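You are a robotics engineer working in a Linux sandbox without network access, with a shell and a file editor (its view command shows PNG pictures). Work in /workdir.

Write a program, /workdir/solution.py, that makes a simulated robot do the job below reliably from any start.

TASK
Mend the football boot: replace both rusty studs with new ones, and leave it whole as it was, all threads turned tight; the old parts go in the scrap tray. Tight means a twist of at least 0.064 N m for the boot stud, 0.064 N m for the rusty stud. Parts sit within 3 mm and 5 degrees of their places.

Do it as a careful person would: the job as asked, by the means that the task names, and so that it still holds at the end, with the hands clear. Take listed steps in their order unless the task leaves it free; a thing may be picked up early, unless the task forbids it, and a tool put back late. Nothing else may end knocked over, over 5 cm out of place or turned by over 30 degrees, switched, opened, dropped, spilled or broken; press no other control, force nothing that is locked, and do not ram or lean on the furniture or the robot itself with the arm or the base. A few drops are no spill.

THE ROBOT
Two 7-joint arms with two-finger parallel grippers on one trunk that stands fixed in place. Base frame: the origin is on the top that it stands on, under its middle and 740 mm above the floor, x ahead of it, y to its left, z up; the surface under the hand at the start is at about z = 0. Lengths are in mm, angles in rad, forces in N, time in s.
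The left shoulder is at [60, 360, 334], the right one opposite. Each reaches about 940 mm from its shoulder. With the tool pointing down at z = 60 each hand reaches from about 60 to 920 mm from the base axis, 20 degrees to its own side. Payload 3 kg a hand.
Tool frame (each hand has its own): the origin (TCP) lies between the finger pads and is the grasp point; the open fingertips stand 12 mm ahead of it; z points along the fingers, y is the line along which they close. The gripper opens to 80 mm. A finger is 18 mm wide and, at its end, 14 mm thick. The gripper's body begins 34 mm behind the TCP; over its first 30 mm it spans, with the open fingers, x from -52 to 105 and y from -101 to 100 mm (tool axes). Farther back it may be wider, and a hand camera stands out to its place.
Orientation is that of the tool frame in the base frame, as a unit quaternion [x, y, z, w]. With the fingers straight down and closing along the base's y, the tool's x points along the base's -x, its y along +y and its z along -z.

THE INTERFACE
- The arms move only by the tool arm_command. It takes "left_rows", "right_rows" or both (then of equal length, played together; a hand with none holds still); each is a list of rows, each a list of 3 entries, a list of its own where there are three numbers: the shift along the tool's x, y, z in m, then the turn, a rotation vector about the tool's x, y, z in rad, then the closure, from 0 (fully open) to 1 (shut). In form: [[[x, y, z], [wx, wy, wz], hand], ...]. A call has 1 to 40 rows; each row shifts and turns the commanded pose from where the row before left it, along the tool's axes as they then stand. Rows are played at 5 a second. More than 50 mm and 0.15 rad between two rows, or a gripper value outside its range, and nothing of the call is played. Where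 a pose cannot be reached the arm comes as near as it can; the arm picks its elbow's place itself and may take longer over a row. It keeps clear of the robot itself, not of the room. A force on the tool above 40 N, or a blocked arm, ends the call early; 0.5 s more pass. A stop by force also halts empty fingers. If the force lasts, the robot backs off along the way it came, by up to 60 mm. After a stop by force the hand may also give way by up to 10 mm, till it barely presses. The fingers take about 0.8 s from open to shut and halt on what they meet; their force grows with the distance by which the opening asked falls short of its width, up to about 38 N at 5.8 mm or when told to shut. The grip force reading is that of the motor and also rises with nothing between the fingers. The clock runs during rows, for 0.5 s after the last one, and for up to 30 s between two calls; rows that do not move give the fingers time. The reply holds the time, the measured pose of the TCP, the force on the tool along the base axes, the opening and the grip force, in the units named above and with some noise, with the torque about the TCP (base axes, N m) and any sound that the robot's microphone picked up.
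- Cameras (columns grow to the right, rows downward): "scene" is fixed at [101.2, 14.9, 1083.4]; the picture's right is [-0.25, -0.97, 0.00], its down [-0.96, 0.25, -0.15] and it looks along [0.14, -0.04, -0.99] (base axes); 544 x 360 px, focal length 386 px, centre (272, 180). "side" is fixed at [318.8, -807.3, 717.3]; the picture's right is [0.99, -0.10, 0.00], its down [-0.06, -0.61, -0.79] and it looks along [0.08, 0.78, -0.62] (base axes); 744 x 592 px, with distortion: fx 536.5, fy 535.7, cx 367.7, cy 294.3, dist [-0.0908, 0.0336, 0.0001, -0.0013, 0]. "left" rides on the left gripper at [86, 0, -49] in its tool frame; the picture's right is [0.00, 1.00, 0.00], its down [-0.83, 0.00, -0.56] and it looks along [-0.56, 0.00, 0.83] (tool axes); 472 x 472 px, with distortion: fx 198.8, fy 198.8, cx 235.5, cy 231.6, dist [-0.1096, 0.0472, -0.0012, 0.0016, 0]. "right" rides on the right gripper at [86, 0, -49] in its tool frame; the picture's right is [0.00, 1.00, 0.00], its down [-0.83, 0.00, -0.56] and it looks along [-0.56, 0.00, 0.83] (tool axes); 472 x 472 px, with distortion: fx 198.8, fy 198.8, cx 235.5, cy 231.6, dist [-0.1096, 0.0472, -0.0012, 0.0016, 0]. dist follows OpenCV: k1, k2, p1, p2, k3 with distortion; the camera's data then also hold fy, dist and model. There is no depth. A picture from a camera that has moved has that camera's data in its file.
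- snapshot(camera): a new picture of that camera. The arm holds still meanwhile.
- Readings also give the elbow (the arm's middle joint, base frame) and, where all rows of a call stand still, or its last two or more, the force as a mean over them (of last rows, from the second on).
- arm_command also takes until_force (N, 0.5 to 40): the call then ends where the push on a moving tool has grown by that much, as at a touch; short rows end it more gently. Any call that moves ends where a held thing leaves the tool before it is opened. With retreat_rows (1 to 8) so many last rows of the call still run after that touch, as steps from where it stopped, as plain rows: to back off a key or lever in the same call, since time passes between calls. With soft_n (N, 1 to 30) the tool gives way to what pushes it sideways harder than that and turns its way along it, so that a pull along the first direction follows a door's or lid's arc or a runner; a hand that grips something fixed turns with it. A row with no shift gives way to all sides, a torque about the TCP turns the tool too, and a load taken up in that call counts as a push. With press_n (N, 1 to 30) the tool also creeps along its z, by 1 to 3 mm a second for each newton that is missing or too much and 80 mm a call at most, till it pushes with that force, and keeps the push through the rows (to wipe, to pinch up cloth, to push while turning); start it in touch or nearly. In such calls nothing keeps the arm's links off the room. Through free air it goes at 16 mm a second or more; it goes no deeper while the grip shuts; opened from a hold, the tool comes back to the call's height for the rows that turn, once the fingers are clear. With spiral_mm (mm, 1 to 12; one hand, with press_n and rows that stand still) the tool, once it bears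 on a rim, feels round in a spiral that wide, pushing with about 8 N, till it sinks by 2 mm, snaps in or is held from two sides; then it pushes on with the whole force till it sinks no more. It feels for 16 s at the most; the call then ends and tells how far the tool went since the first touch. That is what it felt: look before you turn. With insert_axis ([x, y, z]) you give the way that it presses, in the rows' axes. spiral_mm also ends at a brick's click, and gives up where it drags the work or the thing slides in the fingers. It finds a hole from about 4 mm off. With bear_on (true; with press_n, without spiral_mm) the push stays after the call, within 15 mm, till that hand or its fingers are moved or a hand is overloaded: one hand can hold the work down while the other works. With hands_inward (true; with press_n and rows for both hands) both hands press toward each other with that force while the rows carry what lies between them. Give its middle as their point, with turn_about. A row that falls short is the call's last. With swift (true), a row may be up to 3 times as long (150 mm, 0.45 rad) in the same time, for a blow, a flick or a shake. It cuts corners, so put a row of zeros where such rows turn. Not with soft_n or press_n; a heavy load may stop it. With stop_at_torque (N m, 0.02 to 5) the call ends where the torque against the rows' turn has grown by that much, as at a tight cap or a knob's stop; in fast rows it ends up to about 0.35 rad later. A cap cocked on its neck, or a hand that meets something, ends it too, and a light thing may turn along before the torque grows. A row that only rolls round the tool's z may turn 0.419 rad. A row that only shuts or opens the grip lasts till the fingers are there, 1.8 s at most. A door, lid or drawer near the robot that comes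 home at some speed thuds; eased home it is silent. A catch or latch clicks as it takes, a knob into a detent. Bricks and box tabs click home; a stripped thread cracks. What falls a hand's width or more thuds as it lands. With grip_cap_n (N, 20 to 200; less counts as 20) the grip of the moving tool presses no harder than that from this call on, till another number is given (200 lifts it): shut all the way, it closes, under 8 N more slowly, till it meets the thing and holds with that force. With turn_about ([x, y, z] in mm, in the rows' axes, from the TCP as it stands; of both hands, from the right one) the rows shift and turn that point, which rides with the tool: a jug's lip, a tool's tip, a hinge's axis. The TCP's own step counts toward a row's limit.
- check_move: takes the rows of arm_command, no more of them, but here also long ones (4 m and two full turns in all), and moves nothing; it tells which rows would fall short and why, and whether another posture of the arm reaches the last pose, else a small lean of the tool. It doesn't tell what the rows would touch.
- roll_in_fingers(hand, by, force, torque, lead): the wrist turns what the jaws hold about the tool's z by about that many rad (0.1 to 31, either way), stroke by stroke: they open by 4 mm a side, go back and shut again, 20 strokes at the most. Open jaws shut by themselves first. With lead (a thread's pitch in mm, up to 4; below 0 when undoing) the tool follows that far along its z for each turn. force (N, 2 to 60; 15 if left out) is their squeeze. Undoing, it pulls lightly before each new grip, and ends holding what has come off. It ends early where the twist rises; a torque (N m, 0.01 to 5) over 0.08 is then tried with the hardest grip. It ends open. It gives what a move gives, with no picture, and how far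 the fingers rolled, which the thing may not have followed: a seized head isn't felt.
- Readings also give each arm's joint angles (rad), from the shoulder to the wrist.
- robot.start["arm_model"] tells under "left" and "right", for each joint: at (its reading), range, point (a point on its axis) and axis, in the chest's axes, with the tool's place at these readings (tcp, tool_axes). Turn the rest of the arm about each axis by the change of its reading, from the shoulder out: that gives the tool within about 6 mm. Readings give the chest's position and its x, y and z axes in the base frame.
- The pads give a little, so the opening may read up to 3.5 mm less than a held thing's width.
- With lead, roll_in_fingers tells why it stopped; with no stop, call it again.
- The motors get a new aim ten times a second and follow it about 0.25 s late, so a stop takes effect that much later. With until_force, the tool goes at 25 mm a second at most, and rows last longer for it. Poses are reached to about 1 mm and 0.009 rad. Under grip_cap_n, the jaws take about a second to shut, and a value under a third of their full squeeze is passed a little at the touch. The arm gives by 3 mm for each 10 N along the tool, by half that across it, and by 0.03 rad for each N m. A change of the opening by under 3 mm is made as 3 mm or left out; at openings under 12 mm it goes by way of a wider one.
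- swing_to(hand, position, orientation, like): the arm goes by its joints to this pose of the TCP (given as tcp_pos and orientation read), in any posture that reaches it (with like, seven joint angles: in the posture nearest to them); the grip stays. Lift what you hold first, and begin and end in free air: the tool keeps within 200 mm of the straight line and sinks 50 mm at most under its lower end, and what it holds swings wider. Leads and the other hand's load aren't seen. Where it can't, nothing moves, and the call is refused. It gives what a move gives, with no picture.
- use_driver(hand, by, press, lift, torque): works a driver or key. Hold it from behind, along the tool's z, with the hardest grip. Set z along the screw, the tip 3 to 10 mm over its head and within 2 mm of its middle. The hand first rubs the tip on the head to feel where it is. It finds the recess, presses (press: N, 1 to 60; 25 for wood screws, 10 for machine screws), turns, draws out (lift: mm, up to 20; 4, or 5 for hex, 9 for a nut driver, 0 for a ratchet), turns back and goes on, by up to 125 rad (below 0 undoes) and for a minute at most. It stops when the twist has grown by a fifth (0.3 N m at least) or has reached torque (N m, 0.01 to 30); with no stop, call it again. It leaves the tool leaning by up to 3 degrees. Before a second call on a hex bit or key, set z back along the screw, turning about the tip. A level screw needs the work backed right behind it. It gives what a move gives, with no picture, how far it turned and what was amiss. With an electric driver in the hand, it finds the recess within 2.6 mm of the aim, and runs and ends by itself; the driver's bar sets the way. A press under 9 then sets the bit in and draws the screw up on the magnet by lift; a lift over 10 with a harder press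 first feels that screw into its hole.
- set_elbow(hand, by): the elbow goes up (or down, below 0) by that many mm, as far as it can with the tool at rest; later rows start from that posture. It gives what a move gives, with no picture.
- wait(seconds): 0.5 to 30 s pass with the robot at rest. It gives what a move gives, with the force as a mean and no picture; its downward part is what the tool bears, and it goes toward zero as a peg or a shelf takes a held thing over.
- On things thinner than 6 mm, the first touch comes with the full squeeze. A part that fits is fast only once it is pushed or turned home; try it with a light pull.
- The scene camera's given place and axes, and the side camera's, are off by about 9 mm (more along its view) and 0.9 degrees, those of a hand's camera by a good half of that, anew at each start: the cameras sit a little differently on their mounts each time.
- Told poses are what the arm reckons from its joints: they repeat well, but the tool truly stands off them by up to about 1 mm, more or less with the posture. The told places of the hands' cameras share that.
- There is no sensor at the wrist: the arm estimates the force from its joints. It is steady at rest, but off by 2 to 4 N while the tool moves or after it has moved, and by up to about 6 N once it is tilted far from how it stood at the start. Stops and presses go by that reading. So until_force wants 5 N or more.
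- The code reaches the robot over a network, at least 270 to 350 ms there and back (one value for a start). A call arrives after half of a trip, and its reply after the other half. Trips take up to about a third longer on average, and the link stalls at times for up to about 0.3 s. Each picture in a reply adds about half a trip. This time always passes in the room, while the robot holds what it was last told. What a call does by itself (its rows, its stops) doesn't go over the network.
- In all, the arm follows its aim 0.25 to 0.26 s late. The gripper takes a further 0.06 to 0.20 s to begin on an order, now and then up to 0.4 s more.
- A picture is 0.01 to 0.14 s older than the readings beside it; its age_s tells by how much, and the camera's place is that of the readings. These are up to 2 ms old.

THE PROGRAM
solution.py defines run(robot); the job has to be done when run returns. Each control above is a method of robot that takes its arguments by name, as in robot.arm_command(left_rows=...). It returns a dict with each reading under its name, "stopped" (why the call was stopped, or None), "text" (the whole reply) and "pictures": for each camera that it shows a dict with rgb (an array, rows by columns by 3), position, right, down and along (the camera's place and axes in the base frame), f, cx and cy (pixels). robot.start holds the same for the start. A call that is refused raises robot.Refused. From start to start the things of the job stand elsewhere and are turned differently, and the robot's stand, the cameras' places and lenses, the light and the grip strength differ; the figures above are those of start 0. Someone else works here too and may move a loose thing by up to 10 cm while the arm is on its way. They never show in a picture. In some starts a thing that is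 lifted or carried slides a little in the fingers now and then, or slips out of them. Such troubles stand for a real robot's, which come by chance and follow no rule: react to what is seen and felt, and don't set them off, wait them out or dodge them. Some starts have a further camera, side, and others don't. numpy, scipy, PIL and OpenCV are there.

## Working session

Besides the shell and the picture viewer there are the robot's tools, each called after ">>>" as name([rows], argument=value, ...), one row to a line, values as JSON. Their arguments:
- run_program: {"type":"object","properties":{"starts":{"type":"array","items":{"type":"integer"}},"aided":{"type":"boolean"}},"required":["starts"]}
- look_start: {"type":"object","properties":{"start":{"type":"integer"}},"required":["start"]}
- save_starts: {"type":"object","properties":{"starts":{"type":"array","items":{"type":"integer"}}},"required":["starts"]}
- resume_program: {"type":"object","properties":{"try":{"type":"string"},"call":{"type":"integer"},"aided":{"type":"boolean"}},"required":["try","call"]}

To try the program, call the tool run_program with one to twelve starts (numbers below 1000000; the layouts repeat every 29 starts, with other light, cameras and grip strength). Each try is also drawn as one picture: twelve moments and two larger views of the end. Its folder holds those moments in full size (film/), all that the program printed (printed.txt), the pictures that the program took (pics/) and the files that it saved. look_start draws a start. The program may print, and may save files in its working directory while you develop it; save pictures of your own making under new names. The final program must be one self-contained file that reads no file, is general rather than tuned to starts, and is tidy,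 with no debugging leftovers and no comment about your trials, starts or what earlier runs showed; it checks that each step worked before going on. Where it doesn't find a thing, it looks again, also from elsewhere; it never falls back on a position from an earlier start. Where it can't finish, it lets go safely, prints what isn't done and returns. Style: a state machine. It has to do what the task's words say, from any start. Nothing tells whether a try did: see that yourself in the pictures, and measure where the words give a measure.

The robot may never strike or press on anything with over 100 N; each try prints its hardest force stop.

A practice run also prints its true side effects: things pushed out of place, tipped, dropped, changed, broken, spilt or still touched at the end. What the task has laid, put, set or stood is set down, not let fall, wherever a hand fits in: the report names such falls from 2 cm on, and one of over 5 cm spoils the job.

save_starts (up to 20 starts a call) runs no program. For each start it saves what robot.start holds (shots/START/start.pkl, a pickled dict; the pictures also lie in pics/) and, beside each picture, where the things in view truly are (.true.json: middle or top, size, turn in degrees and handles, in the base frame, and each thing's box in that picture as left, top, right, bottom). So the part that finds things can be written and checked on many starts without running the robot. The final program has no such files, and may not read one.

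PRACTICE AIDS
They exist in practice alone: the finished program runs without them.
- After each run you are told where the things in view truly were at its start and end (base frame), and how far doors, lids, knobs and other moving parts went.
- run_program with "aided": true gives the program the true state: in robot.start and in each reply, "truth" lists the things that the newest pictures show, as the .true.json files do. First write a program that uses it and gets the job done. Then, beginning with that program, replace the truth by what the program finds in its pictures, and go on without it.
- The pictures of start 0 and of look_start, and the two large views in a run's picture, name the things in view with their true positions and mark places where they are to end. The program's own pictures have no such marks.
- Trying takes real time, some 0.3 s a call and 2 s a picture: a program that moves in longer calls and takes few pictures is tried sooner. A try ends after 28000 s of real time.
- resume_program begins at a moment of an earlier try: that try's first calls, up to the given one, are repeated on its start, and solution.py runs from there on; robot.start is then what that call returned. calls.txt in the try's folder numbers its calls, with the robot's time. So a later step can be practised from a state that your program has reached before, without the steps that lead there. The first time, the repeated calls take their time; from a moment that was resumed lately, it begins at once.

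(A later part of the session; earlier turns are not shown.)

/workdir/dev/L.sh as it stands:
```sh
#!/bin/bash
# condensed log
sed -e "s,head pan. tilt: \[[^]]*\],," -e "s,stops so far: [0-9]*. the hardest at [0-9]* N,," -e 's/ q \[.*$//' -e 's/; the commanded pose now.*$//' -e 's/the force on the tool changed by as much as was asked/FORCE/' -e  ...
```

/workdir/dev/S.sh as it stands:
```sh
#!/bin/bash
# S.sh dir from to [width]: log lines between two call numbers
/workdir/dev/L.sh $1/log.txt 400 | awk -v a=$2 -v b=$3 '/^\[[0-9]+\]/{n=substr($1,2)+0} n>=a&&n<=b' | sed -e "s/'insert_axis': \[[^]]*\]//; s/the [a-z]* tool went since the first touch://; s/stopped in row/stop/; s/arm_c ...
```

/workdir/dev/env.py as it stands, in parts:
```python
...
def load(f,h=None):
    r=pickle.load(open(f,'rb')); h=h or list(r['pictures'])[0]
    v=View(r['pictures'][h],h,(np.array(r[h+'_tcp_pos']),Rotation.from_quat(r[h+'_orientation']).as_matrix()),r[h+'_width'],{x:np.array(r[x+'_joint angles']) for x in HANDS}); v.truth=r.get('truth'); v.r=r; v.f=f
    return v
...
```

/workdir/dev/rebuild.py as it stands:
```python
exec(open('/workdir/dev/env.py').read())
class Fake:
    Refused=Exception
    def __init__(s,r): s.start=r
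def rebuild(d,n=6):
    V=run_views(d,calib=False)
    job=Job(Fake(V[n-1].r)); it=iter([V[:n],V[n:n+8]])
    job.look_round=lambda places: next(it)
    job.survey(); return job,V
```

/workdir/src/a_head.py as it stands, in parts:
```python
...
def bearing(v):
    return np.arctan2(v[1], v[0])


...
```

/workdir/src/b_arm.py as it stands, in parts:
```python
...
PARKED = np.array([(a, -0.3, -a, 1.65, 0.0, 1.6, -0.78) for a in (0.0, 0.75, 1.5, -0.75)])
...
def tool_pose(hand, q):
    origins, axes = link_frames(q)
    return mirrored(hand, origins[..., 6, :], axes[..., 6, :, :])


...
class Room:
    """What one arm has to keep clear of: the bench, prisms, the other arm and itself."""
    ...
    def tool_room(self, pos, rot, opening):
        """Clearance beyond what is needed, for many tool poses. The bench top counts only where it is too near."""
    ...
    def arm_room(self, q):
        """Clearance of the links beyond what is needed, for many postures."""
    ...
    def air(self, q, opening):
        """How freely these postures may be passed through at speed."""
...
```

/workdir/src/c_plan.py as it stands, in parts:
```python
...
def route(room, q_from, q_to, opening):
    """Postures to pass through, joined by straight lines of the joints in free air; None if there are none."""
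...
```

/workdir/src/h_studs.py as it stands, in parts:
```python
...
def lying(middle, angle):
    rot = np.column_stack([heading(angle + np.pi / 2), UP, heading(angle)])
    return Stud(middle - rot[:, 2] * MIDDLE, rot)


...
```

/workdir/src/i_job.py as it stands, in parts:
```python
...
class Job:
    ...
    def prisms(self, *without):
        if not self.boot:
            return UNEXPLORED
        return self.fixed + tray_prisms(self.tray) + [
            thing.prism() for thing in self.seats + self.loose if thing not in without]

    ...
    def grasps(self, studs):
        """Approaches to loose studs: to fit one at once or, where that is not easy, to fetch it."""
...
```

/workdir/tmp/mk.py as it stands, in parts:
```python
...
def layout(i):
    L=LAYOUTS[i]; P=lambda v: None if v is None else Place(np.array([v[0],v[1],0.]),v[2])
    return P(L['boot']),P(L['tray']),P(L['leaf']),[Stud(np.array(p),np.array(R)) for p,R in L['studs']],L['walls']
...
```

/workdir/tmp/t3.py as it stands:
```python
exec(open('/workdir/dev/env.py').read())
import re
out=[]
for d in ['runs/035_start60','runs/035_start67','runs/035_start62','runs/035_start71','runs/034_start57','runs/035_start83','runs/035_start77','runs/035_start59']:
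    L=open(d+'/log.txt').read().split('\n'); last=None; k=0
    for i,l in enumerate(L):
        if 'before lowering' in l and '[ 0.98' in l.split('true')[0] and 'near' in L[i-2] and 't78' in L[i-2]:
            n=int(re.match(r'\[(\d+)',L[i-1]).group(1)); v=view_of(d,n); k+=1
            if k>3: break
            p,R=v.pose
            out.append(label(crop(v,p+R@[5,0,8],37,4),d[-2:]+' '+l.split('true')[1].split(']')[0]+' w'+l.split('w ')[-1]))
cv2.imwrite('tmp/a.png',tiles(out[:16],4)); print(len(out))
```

```bash
cd /workdir && python3 tmp/t3.py && ls runs | tail -40
```

```text
17
018_start16
019_start29
019_start30
019_start31
019_start32
019_start34
019_start35
020_start58
021_start58
022_start29
023_start29
024_start29
025_start29
026_start29
027_start50
028_start31
029_start29
029_start47
030_start47
031_start47
032_start47
033_start47
034_start30
034_start33
034_start36
034_start45
034_start57
034_start58
035_start59
035_start60
035_start62
035_start63
035_start64
035_start67
035_start70
035_start71
035_start74
035_start77
035_start79
035_start83
```

```bash
cd /workdir && dev/S.sh runs/035_start62 101 125 260; echo ......; dev/S.sh runs/035_start62 254 297 260
```

```text
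[101] snap left
  held mid [-2.9  0.   7.4] [ 0.98 -0.   -0.21] true [-1.8  0.1  7.2] [ 0.98 -0.01 -0.21] w 16.9
## insert call 101 t574
[102] t578 swing l   -> [308.7, -123.8, 216.0] w 16.9 F [1.5, 1.4, 0.5] dq 0.03
[103] t581 swing l   -> [279.4, 21.1, 219.9] w 16.5 F [-0.5, 0.3, 2.4] dq 0.02
[105] t585 l 12 u10 -> [278.8, 19.8, 172.5] w 16.5 F [-0.1, -0.4, 3.6] 
  near l #0/3 c1.6 [279.  20. 160.] y118 t78 o27 n6
[106] snap left
  before lowering: held mid [-2.9  0.   7.4] [ 0.98 -0.   -0.21] true [-0.7 -0.6  9. ] [ 0.99  0.01 -0.14] w 16.5
[107] t590 l 21 u6 -> [279.8, 19.8, 157.5] w 16.9 F [-0.9, 2.2, 0.8]  stop 20: FORCE
[108] t592 l 6 u6 -> [279.9, 19.8, 157.5] w 16.9 F [-1.1, 2.1, 0.6]  stop 3: FORCE
[109] t593 l 9 u6 -> [279.6, 19.6, 157.5] w 16.9 F [0.8, 1.1, 3.2]  stop 3: FORCE
[110] t596 l 9 u6 -> [278.3, 19.5, 165.4] w 16.9 F [1.4, 1.2, 2.6] 
[111] t597 l 2 u6 -> [279.9, 20.3, 165.8] w 16.9 F [1.1, 1.4, 3.1] 
[112] snap left
  before lowering: held mid [-2.9  0.   7.4] [ 0.98 -0.   -0.21] true [-1.3 -0.5  7.3] [ 0.98 -0.   -0.21] w 16.9
[113] t601 l 14 u6 -> [280.1, 19.2, 157.6] w 16.8 F [2.1, 2.3, 3.3]  stop 11: FORCE
[114] t602 l 6 u6 -> [280.1, 19.2, 157.6] w 16.8 F [2.0, 2.1, 3.3]  stop 3: FORCE
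[115] t607 l 3 {'press_n': 6, 'spiral_mm': 4, } -> [280.1, 19.3, 157.6] w 16.8 F [0.0, 2.9, 3.9]   [0.0, 0.0, 0.0] stop 3: it sank and bears again, or is held from two sides; the commanded pose is now the measured one
[116] t609 l 9 u6 -> [280.1, 19.2, 157.6] w 16.8 F [0.6, 0.8, 2.1]  stop 3: FORCE
[117] t611 l 9 u6 -> [280.2, 19.4, 166.1] w 16.8 F [-1.0, 1.5, 2.6] 
[118] snap left
  before lowering: held mid [-2.9  0.   7.4] [ 0.98 -0.   -0.21] true [-1.4 -0.4  8.3] [ 0.98  0.   -0.21] w 16.8
[119] t615 l 15 u6 -> [279.9, 19.6, 157.8] w 16.8 F [-1.4, 1.5, 2.9]  stop 12: FORCE
[120] t617 l 6 u6 -> [279.9, 19.7, 157.8] w 16.8 F [-1.9, 0.3, 2.1]  stop 4: FORCE
[121] t624 l 3 {'press_n': 6, 'spiral_mm': 6, } -> [279.1, 20.0, 157.2] w 15.3 F [-0.7, 1.7, 3.2]   [-0.9, 0.5, -0.5] stop 3: it sank and bears again, or is held from two sides; the commanded pose is now the measured one
[122] t626 l 9 u6 -> [278.9, 19.9, 165.1] w 15.3 F [1.9, 2.0, 3.3] 
TROUBLE the stud does not go into its seat
## recover call 122 t626
[123] t630 l 15 u15 -> [278.8, 20.3, 220.2] w 15.1 F [-2.4, 0.1, 2.8] 
[124] snap left
  held mid [-2.9  0.   7.4] [ 0.98 -0.   -0.21] true [-2.7 -0.5  7.6] [ 0.98 -0.   -0.21] w 15.1
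## set_down call 124 t630
[125] t635 swing l   -> [320.8, -399.7, 76.6] w 15.1 F [-0.4, -1.9, 1.2] dq 0.04
......
[254] snap left
  held mid [-2.4  0.   7.2] [ 0.98 -0.   -0.21] true [-1.5 -0.7  7.4] [ 0.98 -0.01 -0.21] w 16.9
## insert call 254 t924
[255] t925 swing r   -> [527.7, -360.3, 637.9] w 30.1 F [0.4, -1.2, -0.5] dq 0.04
[256] t929 swing l   -> [279.2, 20.2, 219.7] w 16.9 F [-0.4, -0.1, 3.2] dq 0.02
[258] t933 l 12 u10 -> [278.9, 20.8, 171.2] w 16.4 F [-0.6, 2.4, 1.6] 
  near l #0/3 c1.6 [279.  20. 160.] y119 t78 o27 n6
[259] snap left
  before lowering: held mid [-2.4  0.   7.2] [ 0.98 -0.   -0.21] true [-0.4 -0.7  9. ] [ 0.98 -0.05 -0.19] w 16.4
[260] t937 l 20 u6 -> [278.9, 20.6, 158.3] w 16.4 F [0.6, 0.5, 2.2]  stop 16: FORCE
[261] t939 l 7 u6 -> [279.0, 20.6, 158.3] w 16.4 F [0.5, 0.4, 3.5]  stop 3: FORCE
[262] t941 l 9 u6 -> [279.2, 20.6, 166.7] w 16.4 F [0.8, 1.4, 3.2] 
[263] snap left
  before lowering: held mid [-2.4  0.   7.2] [ 0.98 -0.   -0.21] true [-0.9  0.   8.9] [ 0.98 -0.06 -0.19] w 16.4
[264] t945 l 16 u6 -> [279.3, 20.6, 158.4] w 16.4 F [2.3, 3.3, 2.7]  stop 13: FORCE
[265] t947 l 7 u6 -> [279.3, 20.6, 158.4] w 16.4 F [1.6, 3.0, 1.6]  stop 3: FORCE
[266] t964 l 3 {'press_n': 6, 'spiral_mm': 4, } -> [282.0, 16.5, 157.2] w 14.8 F [-3.0, -0.1, 9.1]   [2.8, -4.2, -0.9]
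[267] t966 l 9 u6 -> [282.0, 16.5, 157.2] w 14.8 F [-1.0, 0.5, 2.4]  stop 4: FORCE
[268] t967 l 9 u6 -> [282.4, 16.7, 157.3] w 14.8 F [-0.8, -0.9, 1.4]  stop 4: FORCE
[269] t969 l 1  -> [282.8, 17.3, 157.4] w 26.7 F [0.5, -0.2, 0.8] 
[270] t973 l 16 u15 -> [279.5, 20.8, 219.7] w 26.7 F [-0.5, 0.8, 3.5] 
## choose call 270 t973
## unscrew call 270 t973
[271] t976 swing l   -> [482.7, 129.6, 393.4] w 26.7 F [0.6, -1.0, 2.4] dq 0.09
[272] t978 swing l   -> [527.7, 360.3, 638.3] w 26.7 F [1.5, -2.3, 1.5] dq 0.01
[273] t980 r 1  -> [527.6, -360.3, 638.0] w 26.0 F [0.2, -1.7, -0.7] 
[274] t982 swing r   -> [515.1, -131.7, 422.8] w 26.0 F [2.0, -1.0, 0.7] dq 0.04
[275] t986 swing r   -> [276.3, 21.0, 206.1] w 26.0 F [-0.4, -2.5, -1.0] dq 0.07
[277] t988 r 6 u10 -> [275.5, 26.3, 183.4] w 26.0 F [-0.1, -1.2, 0.6] 
  near r #0/3 c3.8 [276.  26. 159.] y-15 t0 o26 n5
[278] t992 r 15 u8 -> [275.9, 25.4, 159.7] w 26.0 F [0.8, -1.4, 0.6] 
[279] t1010 roll_ r  {'by': -25, 'lead': -0.4} -> [276.1, 26.1, 164.4] w 15.4 F [0.3, -1.0, -2.0]  fingers rolled: -4.538 strokes: 2 stopped: it has come off its thread and is still held
[280] t1011 r 1  -> [276.1, 26.1, 164.3] w 15.3 F [0.3, -1.1, -2.0] 
[281] t1020 r 40 u15 -> [276.0, 25.8, 197.6] w 15.1 F [-0.7, -0.7, -1.1] 
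[282] t1021 r 3 u15 -> [276.4, 21.2, 208.7] w 15.1 F [-0.3, -0.7, -1.6] 
[283] t1030 r 40 u15 -> [275.9, 24.6, 172.4] w 15.1 F [0.6, -0.6, -1.4] 
[284] t1038 r 36 u15 -> [276.2, 18.9, 207.9] w 15.1 F [-1.1, 0.1, -1.6] 
[285] t1047 r 40 u15 -> [276.9, 26.3, 171.9] w 15.1 F [-0.3, -0.7, -0.6] 
[286] t1055 r 36 u15 -> [276.6, 21.5, 206.4] w 15.1 F [-0.8, -1.5, -0.9] 
[287] snap right
  held mid [0.  0.  5.5] [ 0.  0. -1.] true [-0.7 -0.3  5.4] [ 0.01 -0.01 -1.  ] w 15.1
  seat missing [275.8  26.2 143.2] turned -4.5
## insert call 287 t1055
[288] t1058 swing r   -> [225.7, 208.9, 208.9] w 15.1 F [-0.4, -1.9, 0.5] dq 0.04
[290] t1061 r 9 u10 -> [225.9, 207.8, 173.8] w 15.1 F [0.7, -1.1, 1.2] 
  near r #0/3 c1.4 [226. 208. 161.] y-15 t0 o27 n5
[291] snap right
  before lowering: held mid [0.  0.  5.5] [ 0.  0. -1.] true [ 0.1 -0.2  4.8] [ 0.01 -0.01 -1.  ] w 15.1
[292] t1066 r 21 u6 -> [226.2, 208.1, 160.1] w 15.1 F [-0.6, -1.3, 1.6]  stop 16: FORCE
[293] t1067 r 7 u6 -> [226.2, 208.1, 160.1] w 15.1 F [-0.6, -1.5, 1.7]  stop 4: FORCE
[294] t1069 r 9 u6 -> [226.2, 208.1, 160.1] w 15.1 F [-0.6, -1.6, 1.1]  stop 4: FORCE
[295] t1070 r 9 u6 -> [226.2, 208.1, 160.1] w 15.1 F [-0.6, -1.7, 1.1]  stop 4: FORCE
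[296] t1072 r 1  -> [226.2, 208.1, 160.1] w 27.2 F [-0.6, -1.4, 1.4] 
[297] t1075 r 13 u15 -> [225.9, 207.5, 209.0] w 27.2 F [-1.1, 0.0, -2.2] 
## choose call 297 t1075
## tighten call 297 t1075
```

View /workdir/tmp/a.png

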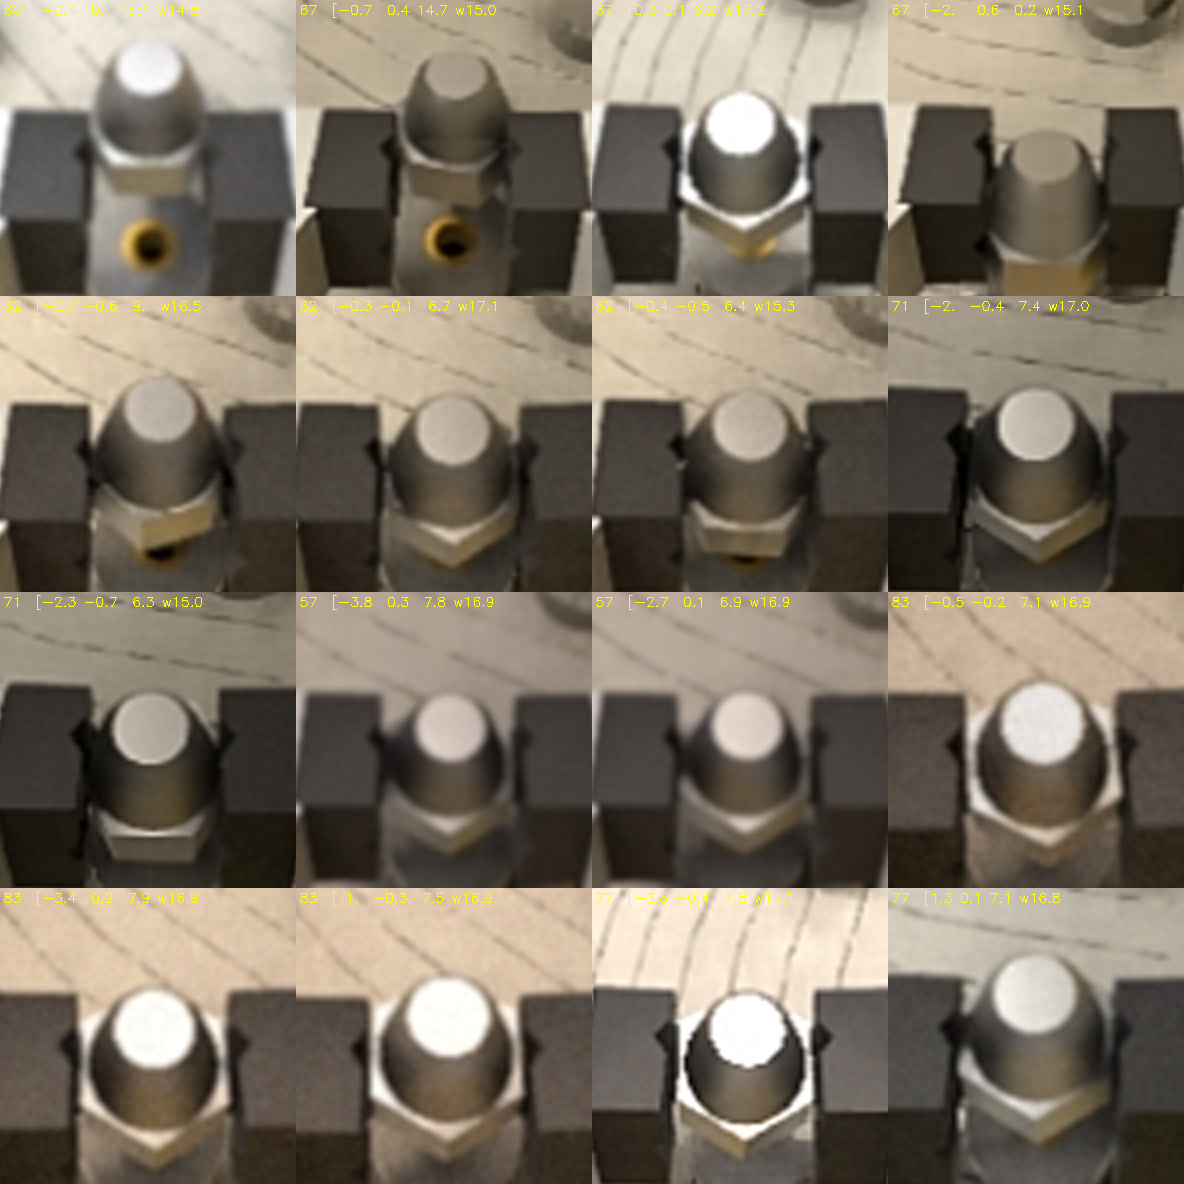

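```bash
cd /workdir && for d in runs/034_start58 runs/035_start60 runs/035_start67 runs/035_start71 runs/035_start70; do echo == $d; grep -E "held mid|^## (pick|insert|unscrew|discard|set_down|search)|left the tool|TROUBLE" $d/log.txt | sed -e 's/call [0-9]* t[0-9]*//' -e 's/before lowering: held/BL/' -e 's/  */ /g' | cut -c1-130 | head -42; done
```

```text
== runs/034_start58
## unscrew 
 held mid [0. 0. 5.5] [ 0. 0. -1.] true [-0.2 0.2 3.2] [-0.02 0. -1. ] w 14.9
## discard 
[37] t236 swing r -> [308.7, 108.2, 290.8] w 0.0 F [0.7, 0.7, -0.2] dq 0.09 heard: thud, thud stopped (right hand): the held thing
TROUBLE the right hand has lost its stud
## pick 
## search 
## pick 
 held mid [-1.2 0. 5.2] [-1. 0.01 -0. ] true [-2.7 0. 4.8] [-0.82 -0.47 0.32] w 16.8
## discard 
 BL mid [-1.2 0. 5.2] [-1. 0.01 -0. ] true [-3.5 -0.3 4.4] [-0.87 -0.38 0.32] w 16.8
## unscrew 
 held mid [0. 0. 5.5] [ 0. 0. -1.] true [-0.3 0.2 4.1] [-0. -0.02 -1. ] w 14.9
## discard 
 BL mid [0. 0. 5.5] [ 0. 0. -1.] true [-0.2 -0.4 6. ] [-0.01 -0.15 -0.99] w 14.9
## pick 
 held mid [-2.3 0. 6.9] [ 0.98 -0. -0.2 ] true [-3.1 0.6 6.8] [ 0.98 -0. -0.2 ] w 17.0
## insert 
 BL mid [-2.3 0. 6.9] [ 0.98 -0. -0.2 ] true [-3.2 -0.1 6.5] [ 0.98 0.01 -0.21] w 17.0
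TROUBLE the stud does not go into its seat
[216] t770 arm_c l 12 {'until_force': 15} -> [281.7, -76.9, 178.6] w 0.0 F [-2.0, -0.2, 1.4] stopped in row 5 (left hand): the hel
TROUBLE the left hand has lost its stud
## pick 
 held mid [-2. 0. 7.1] [ 0.98 0. -0.2 ] true [-2.1 -0.4 7.3] [ 0.98 -0. -0.2 ] w 17.0
## insert 
 held mid [-2. 0. 7.1] [ 0.98 0. -0.2 ] true [-2. 0.3 6.2] [ 0.98 0. -0.2 ] w 17.0
 held mid [-2. 0. 7.1] [ 0.98 0. -0.2 ] true [-2.4 -0.4 7. ] [ 0.98 -0. -0.19] w 16.8
 held mid [-2. 0. 7.1] [ 0.98 0. -0.2 ] true [-2.4 -0. 7.3] [ 0.98 0. -0.21] w 16.8
TROUBLE there is no way to get there
## set_down 
 BL mid [-2. 0. 7.1] [ 0.98 0. -0.2 ] true [-1.8 0.2 7.5] [ 0.98 0. -0.2 ] w 16.8
## pick 
 held mid [-2. 0. 7.9] [ 0.98 -0. -0.21] true [-3.6 -0.2 7.7] [ 0.98 -0. -0.21] w 16.8
## insert 
 held mid [-2. 0. 7.9] [ 0.98 -0. -0.21] true [-1.7 0.1 14. ] [ 0.98 0.03 -0.17] w 14.6
 held mid [-2. 0. 7.9] [ 0.98 -0. -0.21] true [-1. -0.2 14.1] [ 0.98 0. -0.2 ] w 14.9
 held mid [-2. 0. 7.9] [ 0.98 -0. -0.21] true [-0.5 0.4 13.4] [ 0.99 0.05 -0.13] w 14.6
TROUBLE there is no way to get there
## set_down 
 BL mid [-2. 0. 7.9] [ 0.98 -0. -0.21] true [ 0.4 0.4 13.5] [ 0.94 0.07 -0.32] w 14.6
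## pick 
 held mid [-1.6 0. 7. ] [ 0.98 0. -0.21] true [-3.4 0.5 7.4] [ 0.95 0.24 -0.21] w 16.8
== runs/035_start60
## unscrew 
 held mid [0. 0. 5.5] [ 0. 0. -1.] true [-0.2 -0.1 3. ] [ 0.37 0.1 -0.92] w 14.9
## discard 
 BL mid [0. 0. 5.5] [ 0. 0. -1.] true [0.1 0.4 5.8] [ 0.09 -0.03 -1. ] w 14.9
## unscrew 
 held mid [0. 0. 5.5] [ 0. 0. -1.] true [0. 0.1 6.1] [ 0. 0. -1.] w 14.9
## discard 
 BL mid [0. 0. 5.5] [ 0. 0. -1.] true [-0.1 0.2 4.6] [-0.62 -0.17 -0.77] w 14.9
## pick 
 held mid [0.4 0. 6.4] [ 0.29 0.96 -0.03] true [ 1.3 -0.2 6.1] [ 0.26 0.97 -0.02] w 24.1
## set_down 
 BL mid [0.4 0. 6.4] [ 0.29 0.96 -0.03] true [ 1.3 -1. 5.9] [ 0.26 0.96 -0.03] w 24.1
## pick 
 held mid [-2.1 0. 7.2] [ 0.98 -0. -0.21] true [-1.3 -0.3 7.8] [ 0.98 -0.01 -0.21] w 16.9
## insert 
 BL mid [-2.1 0. 7.2] [ 0.98 -0. -0.21] true [-0.4 0. 15.4] [ 0.99 0.03 -0.15] w 14.8
 BL mid [-2.1 0. 7.2] [ 0.98 -0. -0.21] true [ 0.4 0.3 15.6] [ 0.98 0.01 -0.18] w 14.8
 BL mid [-2.1 0. 7.2] [ 0.98 -0. -0.21] true [ 2.1 0.2 16.3] [0.97 0.18 0.16] w 14.6
TROUBLE the stud does not go into its seat
 held mid [-2.1 0. 7.2] [ 0.98 -0. -0.21] true [ 2.2 0.1 14.9] [0.9 0.26 0.36] w 14.6
## set_down 
 BL mid [-2.1 0. 7.2] [ 0.98 -0. -0.21] true [ 3.5 0.2 15.1] [ 0.6 0.25 -0.76] w 14.6
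TROUBLE something is in the way of setting the stud down
 held mid [-2.1 0. 7.2] [ 0.98 -0. -0.21] true [ 3.4 0.2 14.9] [ 0.56 0.26 -0.79] w 14.6
## set_down 
 BL mid [-2.1 0. 7.2] [ 0.98 -0. -0.21] true [ 3. 0.1 15.8] [ 0.56 0.26 -0.79] w 14.6
TROUBLE something is in the way of setting the stud down
 held mid [-2.1 0. 7.2] [ 0.98 -0. -0.21] true [ 4.1 -0.1 15.4] [ 0.46 0.27 -0.85] w 14.6
## set_down 
 BL mid [-2.1 0. 7.2] [ 0.98 -0. -0.21] true [ 3.7 -0.6 15.1] [ 0.46 0.27 -0.85] w 14.6
TROUBLE something is in the way of setting the stud down
 held mid [-2.1 0. 7.2] [ 0.98 -0. -0.21] true [ 3.2 0.2 14.3] [ 0.39 0.25 -0.89] w 14.6
## set_down 
 BL mid [-2.1 0. 7.2] [ 0.98 -0. -0.21] true [ 4.2 -0.2 14.5] [ 0.39 0.25 -0.89] w 14.6
TROUBLE something is in the way of setting the stud down
 held mid [-2.1 0. 7.2] [ 0.98 -0. -0.21] true [ 3.8 -0.2 15. ] [ 0.39 0.25 -0.89] w 14.6
## set_down 
 BL mid [-2.1 0. 7.2] [ 0.98 -0. -0.21] true [ 3.8 0.2 14.2] [ 0.39 0.25 -0.89] w 14.6
TROUBLE something is in the way of setting the stud down
 held mid [-2.1 0. 7.2] [ 0.98 -0. -0.21] true [ 4.2 -0.3 15.3] [ 0.39 0.25 -0.89] w 14.6
## set_down 
 BL mid [-2.1 0. 7.2] [ 0.98 -0. -0.21] true [ 3.2 0.3 14.2] [ 0.39 0.25 -0.89] w 14.6
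== runs/035_start67
## unscrew 
 held mid [0. 0. 5.5] [ 0. 0. -1.] true [0.2 0.1 5.3] [ 0.07 0.07 -1. ] w 15.0
## discard 
 BL mid [0. 0. 5.5] [ 0. 0. -1.] true [ 1.2 -0.3 6.2] [ 0.01 -0. -1. ] w 15.0
## unscrew 
 held mid [0. 0. 5.5] [ 0. 0. -1.] true [-0. -0.2 5.3] [-0.01 -0. -1. ] w 15.0
## discard 
 BL mid [0. 0. 5.5] [ 0. 0. -1.] true [ 0.7 -0.4 7.1] [-0.12 -0.08 -0.99] w 15.0
## pick 
## pick 
 held mid [1.9 0. 6.3] [-0.44 -0.9 0.09] true [ 4.6 -0.3 4.7] [-0.94 -0.32 0.14] w 18.4
## set_down 
 BL mid [1.9 0. 6.3] [-0.44 -0.9 0.09] true [ 8.6 -0.4 7. ] [-0.99 -0.11 0.12] w 15.1
## pick 
 held mid [-0.8 0. 7.2] [ 0.98 -0.01 -0.2 ] true [-0.7 -0. 8. ] [ 0.98 0.1 -0.2 ] w 16.8
## insert 
 BL mid [-0.8 0. 7.2] [ 0.98 -0.01 -0.2 ] true [-0.7 0.4 14.7] [ 0.97 0.11 -0.23] w 15.0
 BL mid [-0.8 0. 7.2] [ 0.98 -0.01 -0.2 ] true [-0. 0.7 14.8] [ 0.97 0.1 -0.22] w 14.8
 BL mid [-0.8 0. 7.2] [ 0.98 -0.01 -0.2 ] true [ 0.4 0.9 15.4] [ 0.98 0.08 -0.2 ] w 14.6
TROUBLE the stud does not go into its seat
 held mid [-0.8 0. 7.2] [ 0.98 -0.01 -0.2 ] true [ 1.9 0.3 14.6] [ 0.89 0.4 -0.21] w 14.6
## set_down 
[178] t886 swing l -> [514.6, 69.0, 332.4] w 0.0 F [2.8, 4.6, 3.4] dq 0.18 heard: thud stopped (left hand): the held thing left th
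TROUBLE the left hand has lost its stud
## pick 
## pick 
 held mid [1.3 0. 7.7] [-0.39 0.91 0.13] true [1.6 0.1 7.7] [-0.4 0.91 0.13] w 23.6
## set_down 
 BL mid [1.3 0. 7.7] [-0.39 0.91 0.13] true [ 1.8 -0.5 7.6] [-0.39 0.91 0.13] w 23.6
## pick 
 held mid [-2.4 0. 6.6] [ 0.98 0. -0.21] true [0. 0.1 5.7] [ 0.99 -0.01 -0.17] w 17.2
## insert 
 BL mid [-2.4 0. 6.6] [ 0.98 0. -0.21] true [0.2 0.1 6.2] [ 0.99 0. -0.15] w 17.2
## unscrew 
 held mid [0. 0. 5.5] [ 0. 0. -1.] true [-0.9 -0.5 8.8] [ 0.06 0.03 -1. ] w 14.6
## insert 
 BL mid [0. 0. 5.5] [ 0. 0. -1.] true [0.3 0.1 8. ] [ 0. 0. -1.] w 14.6
## pick 
## search 
## pick 
 held mid [-0.1 0. 5.5] [ 1. -0.05 -0.01] true [ 2.7 -0.1 5.2] [-0.98 0.04 0.21] w 16.8
## set_down 
== runs/035_start71
## unscrew 
 held mid [0. 0. 5.5] [ 0. 0. -1.] true [-0.3 -0.5 5.5] [ 0.06 0.06 -1. ] w 15.0
## discard 
 BL mid [0. 0. 5.5] [ 0. 0. -1.] true [-0.4 -0.5 4.9] [-0.12 0.07 -0.99] w 15.0
## unscrew 
 held mid [0. 0. 5.5] [ 0. 0. -1.] true [ 0.2 -0.3 4.9] [-0.01 -0.01 -1. ] w 15.0
## discard 
 BL mid [0. 0. 5.5] [ 0. 0. -1.] true [-0.1 -0.6 4.2] [-0.09 -0.1 -0.99] w 15.0
## pick 
 held mid [-0.7 0. 5.4] [-0.05 1. 0.01] true [ 0.6 -0.3 5.9] [-0.01 1. 0.01] w 24.0
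## set_down 
 BL mid [-0.7 0. 5.4] [-0.05 1. 0.01] true [ 0.1 -0.8 5.3] [0.02 1. 0.03] w 24.0
## pick 
 held mid [-2.4 0. 7.2] [ 0.98 -0. -0.21] true [-1.6 0.4 7.3] [ 0.98 -0.01 -0.2 ] w 17.0
## insert 
 BL mid [-2.4 0. 7.2] [ 0.98 -0. -0.21] true [-2. -0.4 7.4] [ 0.98 0. -0.21] w 17.0
 BL mid [-2.4 0. 7.2] [ 0.98 -0. -0.21] true [-2.8 -0.5 7.2] [ 0.98 -0. -0.21] w 17.0
 BL mid [-2.4 0. 7.2] [ 0.98 -0. -0.21] true [-3. -0.6 7.8] [ 0.98 0. -0.21] w 16.6
TROUBLE the stud does not go into its seat
 held mid [-2.4 0. 7.2] [ 0.98 -0. -0.21] true [-3. -0.9 7.9] [ 0.98 -0. -0.21] w 16.6
## set_down 
 BL mid [-2.4 0. 7.2] [ 0.98 -0. -0.21] true [-3.1 0.1 8.9] [ 0.98 -0.01 -0.19] w 16.6
## pick 
 held mid [-2.8 0. 6.9] [ 0.98 -0. -0.21] true [-3.1 0.4 7.9] [ 0.98 -0. -0.21] w 17.0
## insert 
 BL mid [-2.8 0. 6.9] [ 0.98 -0. -0.21] true [-2.3 -0.7 6.3] [ 0.98 0.02 -0.18] w 15.0
 BL mid [-2.8 0. 6.9] [ 0.98 -0. -0.21] true [-3.6 -0.4 6.8] [ 0.98 -0. -0.21] w 15.0
 BL mid [-2.8 0. 6.9] [ 0.98 -0. -0.21] true [-2.9 -0.8 6.4] [ 0.98 -0. -0.19] w 15.0
TROUBLE the stud does not go into its seat
 held mid [-2.8 0. 6.9] [ 0.98 -0. -0.21] true [-2.8 -0.2 6.5] [ 0.98 -0.01 -0.21] w 15.0
## set_down 
[220] t890 swing l -> [390.5, 54.8, 245.1] w 0.0 F [-0.1, 0.8, -1.7] dq 0.03 heard: thud stops so far: 1, the hardest at 40 N stop
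TROUBLE the left hand has lost its stud
## pick 
 held mid [-3.5 0. 7. ] [-0.76 0.23 -0.61] true [-5.2 -0.8 6.2] [-0.78 0.14 -0.6 ] w 17.6
## set_down 
TROUBLE there is no way to get there
## set_down 
TROUBLE there is no way to get there
## set_down 
TROUBLE there is no way to get there
## set_down 
== runs/035_start70
## unscrew 
 held mid [0. 0. 5.5] [ 0. 0. -1.] true [-1. 0.1 4.7] [ 0.09 -0.09 -0.99] w 15.2
## discard 
 BL mid [0. 0. 5.5] [ 0. 0. -1.] true [-0.6 0.4 4.3] [ 0.1 0.02 -0.99] w 15.2
## unscrew 
 held mid [0. 0. 5.5] [ 0. 0. -1.] true [0.1 0.4 2.7] [-0.01 -0.01 -1. ] w 15.2
## discard 
 BL mid [0. 0. 5.5] [ 0. 0. -1.] true [-0.2 0.3 3. ] [-0.01 -0.01 -1. ] w 15.2
## pick 
## pick 
TROUBLE there is no way to get there
## pick 
TROUBLE there is no way to get there
## pick 
TROUBLE there is no way to get there
## pick 
TROUBLE there is no way to get there
## pick 
TROUBLE there is no way to get there
## pick 
TROUBLE there is no way to get there
## pick 
TROUBLE there is no way to get there
## pick 
TROUBLE there is no way to get there
```

```bash
cd /workdir && export OMP_NUM_THREADS=1 && cat tmp/feas.py | head -60; python3 - <<'E'
exec(open('/workdir/dev/env.py').read())
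import inspect
v=load('runs/035_start70/s003.pkl') if os.path.exists('runs/035_start70/s003.pkl') else load(sorted(glob.glob('runs/035_start70/s*.pkl'))[0])
print([(t['name'],t['centre']) for t in v.truth])
L=layout(12); print(type(L), L if len(str(L))<900 else str(L)[:900])
E
```

```text
exec(open('/workdir/dev/env.py').read())
def world(i):
    boot,tray,leaf,studs,walls=layout(i)
    block=Place(boot.point(-270,-81),0)
    fixed=boot_prisms(boot)+tray_prisms(tray)+block_prisms(block)+(leaflet_prisms(leaf) if leaf else [])+wall_prisms(*walls)
    def pr(skip=()): return fixed+[post(boot.point(*x),10,163) for k,x in enumerate(SEATS) if k not in skip]
    return boot,tray,leaf,studs,pr
_w=ways_to
def ways_to(g,p,h,q): return _w(g,p,dict.fromkeys(h,0.),q)
# def wt
Q={h:PARKED[0] for h in HANDS}
def desc(A):
    if not A: return 'NONE'
    a=A[0]; r=a.goal.rot
    return '%s c%.1f y%.0f t%.0f o%.0f n%d'%(a.room.hand[0],a.cost,np.degrees(bearing(r[:,0])),np.degrees(np.arcsin(r[2,0])),a.goal.opening,len(a.path))
if __name__=='__main__' and len(sys.argv)>1:
  for i in map(int,sys.argv[1:]):
    boot,tray,leaf,studs,pr=world(i); out=[]; t0=time.time()
    for k,s in enumerate(studs):
        P=pr()+[studs[1-k].prism()]
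        L=ways_to(looks_at(s.middle,pr()+ROBOT_FIXED,(140,180,230,290)),P+[s.prism()],HANDS,Q)
        A=ways_to(fitting_grasps(s),P,HANDS,Q) if abs(s.axis[2])<.5 else []
        o='look %.0f '%norm(L[0].goal.pos+L[0].goal.rot@CAMERA_AT-s.middle) if L else 'NOLOOK '
        o+='fit '+desc(A)
        if not A or A[0].cost>4:
            A=ways_to([g for h in HANDS for g in fetching_grasps(s,Room(h,P,PARKED[0]))],P,HANDS,Q)
            o+=' fetch '+desc(A)
        out.append(o)
    print(i,' | '.join(out),'t%.0f'%(time.time()-t0),flush=True)Traceback (most recent call last):
  File "<stdin>", line 4, in <module>
KeyError: 'centre'
```

```bash
cd /workdir && dev/S.sh runs/035_start70 96 175 200 | head -90
```

```text
[96] t589 swing l   -> [82.5, -79.8, 255.5] w 30.1 F [-0.3, 0.1, -0.5] dq 0.02
[98] t599 l 39 u10 -> [80.1, -111.0, 105.7] w 30.1 F [0.5, 0.8, 0.4] 
[99] t608 l 40 u10 -> [83.1, -82.6, 201.0] w 30.1 F [1.3, -0.6, 1.5] 
[100] t614 l 25 u10 -> [82.5, -109.3, 107.5] w 30.1 F [-0.6, 1.6, 0.2] 
[101] t623 l 40 u10 -> [80.7, -84.5, 196.9] w 30.1 F [-0.9, 2.3, 0.6] 
[102] t628 l 24 u10 -> [80.6, -110.4, 106.6] w 30.1 F [-0.9, 0.0, -0.3] 
[103] t637 l 40 u10 -> [83.6, -85.2, 195.9] w 30.1 F [0.0, -0.7, 0.2] 
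[104] t643 l 24 u10 -> [82.3, -111.1, 105.7] w 30.1 F [-1.0, 0.6, 1.3] 
[105] t652 l 40 u10 -> [81.1, -83.4, 201.3] w 30.1 F [0.9, 0.5, -0.1] 
[106] t658 l 25 u10 -> [80.3, -110.3, 107.1] w 30.1 F [-1.4, 1.9, 1.9] 
[107] t667 l 40 u10 -> [82.4, -84.6, 196.8] w 30.1 F [0.6, 0.3, 0.0] 
[108] t672 l 24 u10 -> [82.7, -110.8, 106.4] w 30.1 F [2.0, 0.9, 1.2] 
[109] t681 l 40 u10 -> [80.5, -83.0, 198.9] w 30.1 F [-1.9, -0.1, -0.8] 
[110] t687 l 25 u10 -> [79.7, -110.7, 104.9] w 30.1 F [0.4, 0.9, 2.1] 
[111] t696 l 40 u10 -> [81.8, -81.8, 200.1] w 30.1 F [-0.1, 1.1, -1.4] 
[112] t702 l 25 u10 -> [82.3, -109.4, 106.0] w 30.1 F [-0.1, 1.5, -0.7] 
[113] t711 l 40 u15 -> [82.4, -81.5, 256.0] w 30.1 F [0.9, 0.9, -1.1] 
[114] t720 l 40 u15 -> [82.4, -112.6, 141.4] w 30.1 F [-1.6, 0.5, -0.4] 
[115] t727 l 30 u15 -> [82.7, -82.0, 254.2] w 30.1 F [1.4, 1.4, -0.5] 
[116] t729 swing l   -> [107.4, -90.2, 187.8] w 30.1 F [-1.9, 2.7, 0.0] dq 0.05
[117] t731 swing l   -> [185.2, -128.8, 244.3] w 30.1 F [-0.6, 0.5, 0.5] dq 0.06
[119] t740 l 39 u10 -> [120.9, -91.1, 124.9] w 30.1 F [-0.2, 1.4, 1.4] 
  near l #2/3 c2.7 [122. -91. 125.] y-60 t10 o30 n14
[120] snap left
  fit 0.88 [ 166. -157.    8.] ax [-1.   0.3  0. ]  err [ 1.9 -1.9  0. ] tool [ 2.5 -0.7  0.4] ang 0
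[121] t750 l 40 u15 -> [184.5, -128.6, 244.2] w 30.1 F [0.0, -1.1, 0.3] 
[122] t782 swing l   -> [437.6, -211.8, 368.3] w 30.1 F [-1.3, 2.0, -1.2] dq 0.03
[123] t784 swing l   -> [332.5, -231.0, 156.4] w 30.1 F [0.5, 1.4, -0.2] dq 0.05
[125] t792 l 33 u10 -> [321.1, -225.9, 27.9] w 30.1 F [-0.5, 0.5, 1.3] 
  near l #0/19 c6.1 [ 308. -210.   16.] y-50 t-34 o30 n14
[126] snap left
  fit 0.50 [ 295. -168.    8.] ax [ 1.  -0.3  0. ]  err [79.6 44.1  0. ] tool [ 14.2 -89.3 -10.1] ang 11
[127] t801 l 34 u15 -> [331.4, -229.9, 157.0] w 30.1 F [1.6, -0.4, -1.5] 
[128] t804 swing l   -> [575.4, 25.6, 432.4] w 30.1 F [-0.2, -1.4, 1.3] dq 0.01
[129] t807 swing l   -> [528.0, 359.7, 638.6] w 30.1 F [0.2, 0.4, 1.2] dq 0.02
[130] t810 r 1  -> [528.1, -359.4, 638.3] w 30.1 F [0.3, 1.9, 1.5] 
[131] t812 swing r   -> [535.7, -240.8, 340.3] w 30.1 F [0.9, 0.4, 0.5] dq 0.02
[132] t814 swing r   -> [356.2, -209.1, 98.6] w 30.1 F [1.1, 0.9, 0.5] dq 0.05
[134] t817 r 9 u10 -> [355.5, -209.1, 62.3] w 30.1 F [0.3, 0.9, 0.6] 
  near r #0/3 c0.3 [ 356. -209.   63.] y180 t30 o30 n4
[135] snap right
  fit 0.00 [ 306. -209.    8.] ax [1. 0. 0.]  err [91.3  3.   0. ] tool [-79.1   2.6 -45.7] ang 4
## choose call 135 t817
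## pick call 135 t817
[136] t821 r 10 u15 -> [357.2, -209.1, 98.6] w 30.1 F [1.1, 0.8, -1.4] 
[137] t823 swing l   -> [527.3, 359.9, 638.2] w 30.1 F [0.4, 0.4, 0.7] dq 0.02
[138] t825 swing r   -> [338.7, -325.0, 78.4] w 30.1 F [0.6, 2.1, 0.2] dq 0.09
  near r #0/3 c0.2 [ 338. -325.   79.] y180 t30 o30 n1
[139] snap right
  fit 0.27 [ 289. -331.   28.] ax [ 0.  0. -1.]  err [  73.9 -119.2   20.5] tool [ -53.9 -119.   -55. ] ang 90
[140] t828 swing l   -> [527.3, 360.1, 638.2] w 30.1 F [0.7, -0.7, 0.3] dq 0.02
[141] t830 swing r   -> [336.7, 47.7, 110.5] w 30.1 F [0.0, 2.1, -0.2] dq 0.02
[143] t834 r 9 u10 -> [335.3, 49.8, 74.8] w 30.1 F [1.2, 1.9, 0.9] 
  near r #0/3 c0.6 [336.  49.  75.] y-150 t30 o30 n4
[144] snap right
  fit 0.45 [293.  20.  20.] ax [ 0.3 -1.   0. ]  err [  26.5   11.7 -130. ] tool [-90.4  -3.9  97.7] ang 90
  fit 0.44 [291.  19.  20.] ax [-0.9  0.3  0. ]  err [  25.2   10.9 -130. ] tool [-89.1  -4.   98.5] ang 90
[145] t838 r 10 u15 -> [335.8, 49.2, 110.5] w 30.1 F [0.7, 2.3, -1.0] 
[146] t840 swing l   -> [527.4, 359.9, 638.2] w 30.1 F [1.1, -0.4, -0.3] dq 0.02
[147] t842 swing r   -> [377.3, -163.0, 98.9] w 30.1 F [0.2, 1.4, 0.9] dq 0.01
[149] t845 r 9 u10 -> [378.3, -161.7, 62.6] w 30.1 F [-0.1, 1.8, 0.9] 
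  near r #0/3 c1.3 [ 378. -162.   62.] y180 t25 o30 n4
[150] snap right
  fit 0.07 [ 285. -171.    8.] ax [-1.  -0.1  0. ]  err [70.5 40.8  0. ] tool [-63.9  40.8 -29.8] ang 8
[151] t849 r 10 u15 -> [377.5, -162.6, 97.8] w 30.1 F [0.7, 1.3, 0.8] 
[152] t850 swing l   -> [527.3, 360.0, 638.2] w 30.1 F [0.9, -0.9, 0.1] dq 0.02
[153] t852 swing r   -> [344.8, -107.3, 168.0] w 30.1 F [0.6, 2.2, -0.1] dq 0.03
[155] t859 r 27 u10 -> [345.6, -106.6, 60.8] w 30.1 F [0.6, 1.1, 0.3] 
  near r #0/3 c0.9 [ 345. -107.   60.] y-150 t45 o30 n10
[156] snap right
  fit 0.56 [ 314. -108.   20.] ax [ 0.9 -0.5  0. ]  err [  38.3   10.3 -130. ] tool [-118.7  -10.5   65.4] ang 90
[157] t866 r 28 u15 -> [345.7, -106.6, 166.9] w 30.1 F [1.1, 1.2, -0.4] 
[158] t890 swing l   -> [527.3, 360.0, 638.2] w 30.1 F [1.1, -0.8, -0.2] dq 0.02
[159] t892 swing l   -> [527.3, 360.0, 638.2] w 30.1 F [1.1, -0.7, -0.2] dq 0.02
[160] t896 swing l   -> [551.1, 402.4, 595.3] w 30.1 F [2.0, 1.1, -1.1] dq 0.05
[161] t900 swing l   -> [593.2, 406.4, 490.8] w 30.1 F [-0.7, 2.9, -0.7] dq 0.01
[162] t905 swing l   -> [533.9, 384.9, 627.9] w 30.1 F [2.3, 1.7, 0.9] dq 0.02
[163] t908 swing l   -> [551.1, 317.6, 595.5] w 30.1 F [0.8, -0.3, 0.8] dq 0.06
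[164] t912 swing l   -> [527.5, 360.1, 637.8] w 30.1 F [-0.4, -1.3, 1.3] dq 0.01
[165] t916 swing l   -> [551.1, 402.2, 596.2] w 30.1 F [-0.9, 2.5, 1.8] dq 0.05
[166] t920 swing l   -> [593.5, 406.2, 491.3] w 30.1 F [-0.3, 2.0, -0.3] dq 0.01
[167] t925 swing l   -> [534.0, 384.1, 628.1] w 30.1 F [-1.4, -0.2, -0.6] dq 0.02
[168] t928 swing l   -> [550.9, 317.7, 595.7] w 30.1 F [0.5, -1.4, -0.8] dq 0.06
[169] t932 swing l   -> [527.5, 359.7, 638.0] w 30.1 F [-1.3, 0.2, 0.3] dq 0.01
[170] t936 swing l   -> [551.1, 402.3, 595.9] w 30.1 F [0.6, 1.7, -0.8] dq 0.03
[171] t940 swing l   -> [593.4, 407.0, 490.4] w 30.1 F [-0.1, 3.4, 0.1] dq 0.00
[172] t945 swing l   -> [534.0, 385.0, 627.9] w 30.1 F [1.3, 2.4, -0.2] dq 0.02
[173] t948 swing l   -> [550.7, 317.5, 595.3] w 30.1 F [-0.9, -0.4, -1.0] dq 0.06
TROUBLE there is no way to get there
## recover call 173 t948
```

```bash
cd /workdir && export OMP_NUM_THREADS=1 && cat > tmp/r1.py <<'E'
exec(open('/workdir/dev/rebuild.py').read())
job,V=rebuild('runs/035_start70')
print([(t['name'],t.get('centre')) for t in V[0].truth])
print('boot',job.boot,'tray',job.tray.pos,'block',job.block)
q=np.array([0.54,0.24,0.13,2.21,0.07,1.47,0.12])
P=job.prisms()
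room=Room('right',P,PARKED[0])
print('air',room.air(q[None],30),room.arm_room(q[None]),room.tool_room(*tool_pose('right',q[None]),30), tool_pose('right',q)[0])
t=time.time(); r=route(room,q,PARKED[0],30); print(r,time.time()-t)
L=np.linspace(q,PARKED[0],20); print(room.air(L,30))
E
python3 tmp/r1.py
```

```text
[('boot stud', [266.0, 8.0, 150.0]), ('boot stud', [308.0, -210.0, 8.0]), ('boot stud', [276.0, -118.0, 150.0]), ('boot stud', [215.0, -118.0, 150.0]), ('boot stud', [164.0, -155.0, 8.0]), ('boot stud', [216.0, -174.0, 150.0]), ('rusty stud', [226.0, 8.0, 150.0]), ('rusty stud', [276.0, -174.0, 150.0]), ('scrap', None), ('leaflet', [550.0, -189.0, 133.0])]
boot Place(pos=array([246.21, -99.37,   0.  ]), yaw=np.float64(1.5948867699427376)) tray [286.32 214.71   0.  ] block Place(pos=array([ 326.52, -369.51,    0.  ]), yaw=np.float64(0.0010784202563576331))
air [40.84] [46.] [40.84] [ 348.42 -109.27  170.55]
[array([ 0.27, -0.03,  0.07,  1.93,  0.04,  1.54, -0.33]), array([ 0.  , -0.3 , -0.  ,  1.65,  0.  ,  1.6 , -0.78])] 0.0131988525390625
[40.84 49.   49.   49.   49.   49.   49.   49.   49.   49.   49.   49.   49.   49.   49.   49.   49.   49.   49.   49.  ]
```

```bash
cd /workdir && export OMP_NUM_THREADS=1 && cat > tmp/r1.py <<'E'
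exec(open('/workdir/dev/rebuild.py').read())
job,V=rebuild('runs/035_start70')
q=np.array([0.54,0.24,0.13,2.21,0.07,1.47,0.12])
s=lying(np.array([166,-157,8.]),np.arctan2(0.3,-1))
job.loose=[s]
t=time.time(); A=job.grasps([s]); print(len(A),time.time()-t)
for a in A[:8]:
    t=time.time(); r=route(a.room,PARKED[0],a.q,30); g=a.goal
    print(a.room.hand,'c%.1f'%a.cost,g.note[1],g.pos.round(),'y%.0f t%.0f o%.0f n%d'%(np.degrees(bearing(g.rot[:,0])),np.degrees(np.arcsin(g.rot[2,0])),g.opening,len(a.path)),a.path[0][0].round(),a.q,'air',a.room.air(a.q[None],30),'route',r and len(r),'%.1f'%(time.time()-t))
    print('   ',a.room.air(np.linspace(a.q,PARKED[0],16),30).round())
E
python3 tmp/r1.py
```

```text
9 28.20406699180603
left c8.3 False [ 162. -159.   16.] y-20 t49 o33 n22 [ 171. -113.  245.] [ 0.81 -0.15  0.63  2.54 -0.93  0.62 -1.19] air [23.3] route 2 0.0
    [23. 47. 49. 49. 49. 49. 49. 49. 49. 49. 49. 49. 49. 49. 49. 49.]
right c9.0 False [ 161. -157.   16.] y-13 t53 o30 n18 [ 161. -151.  216.] [ 1.56  0.18  0.45  2.84 -0.99  1.9   0.09] air [25.63] route None 2.1
    [ 26. -13. -50.  -3.  15.  49.  49.  49.  49.  49.  49.  49.  49.  49.  49.  49.]
right c9.1 False [ 161. -156.   16.] y-13 t53 o29 n28 [  99. -180.  320.] [ 1.55  0.12  0.64  2.76 -0.71  2.34  0.19] air [23.11] route None 1.9
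    [ 23.  -1. -61. -47. -34.  24.  49.  49.  49.  49.  49.  49.  49.  49.  49.  49.]
right c9.3 False [ 161. -157.   16.] y-13 t53 o30 n18 [ 161. -151.  216.] [ 1.56  0.18  0.45  2.84 -0.99  1.9   0.09] air [25.63] route None 2.1
    [ 26. -13. -50.  -3.  15.  49.  49.  49.  49.  49.  49.  49.  49.  49.  49.  49.]
right c9.3 False [ 161. -157.   16.] y-13 t53 o30 n18 [ 161. -151.  216.] [ 1.56  0.18  0.45  2.84 -0.99  1.9   0.09] air [25.63] route None 2.0
    [ 26. -13. -50.  -3.  15.  49.  49.  49.  49.  49.  49.  49.  49.  49.  49.  49.]
right c9.3 False [ 161. -157.   16.] y-13 t53 o30 n18 [ 161. -151.  216.] [ 1.56  0.18  0.45  2.84 -0.99  1.9   0.09] air [25.63] route None 2.0
    [ 26. -13. -50.  -3.  15.  49.  49.  49.  49.  49.  49.  49.  49.  49.  49.  49.]
right c9.4 False [ 161. -156.   16.] y-13 t53 o29 n28 [  99. -180.  320.] [ 1.55  0.12  0.64  2.76 -0.71  2.34  0.19] air [23.11] route None 1.8
    [ 23.  -1. -61. -47. -34.  24.  49.  49.  49.  49.  49.  49.  49.  49.  49.  49.]
right c9.4 False [ 161. -156.   16.] y-13 t53 o29 n28 [  99. -180.  320.] [ 1.55  0.12  0.64  2.76 -0.71  2.34  0.19] air [23.11] route None 1.8
    [ 23.  -1. -61. -47. -34.  24.  49.  49.  49.  49.  49.  49.  49.  49.  49.  49.]
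```

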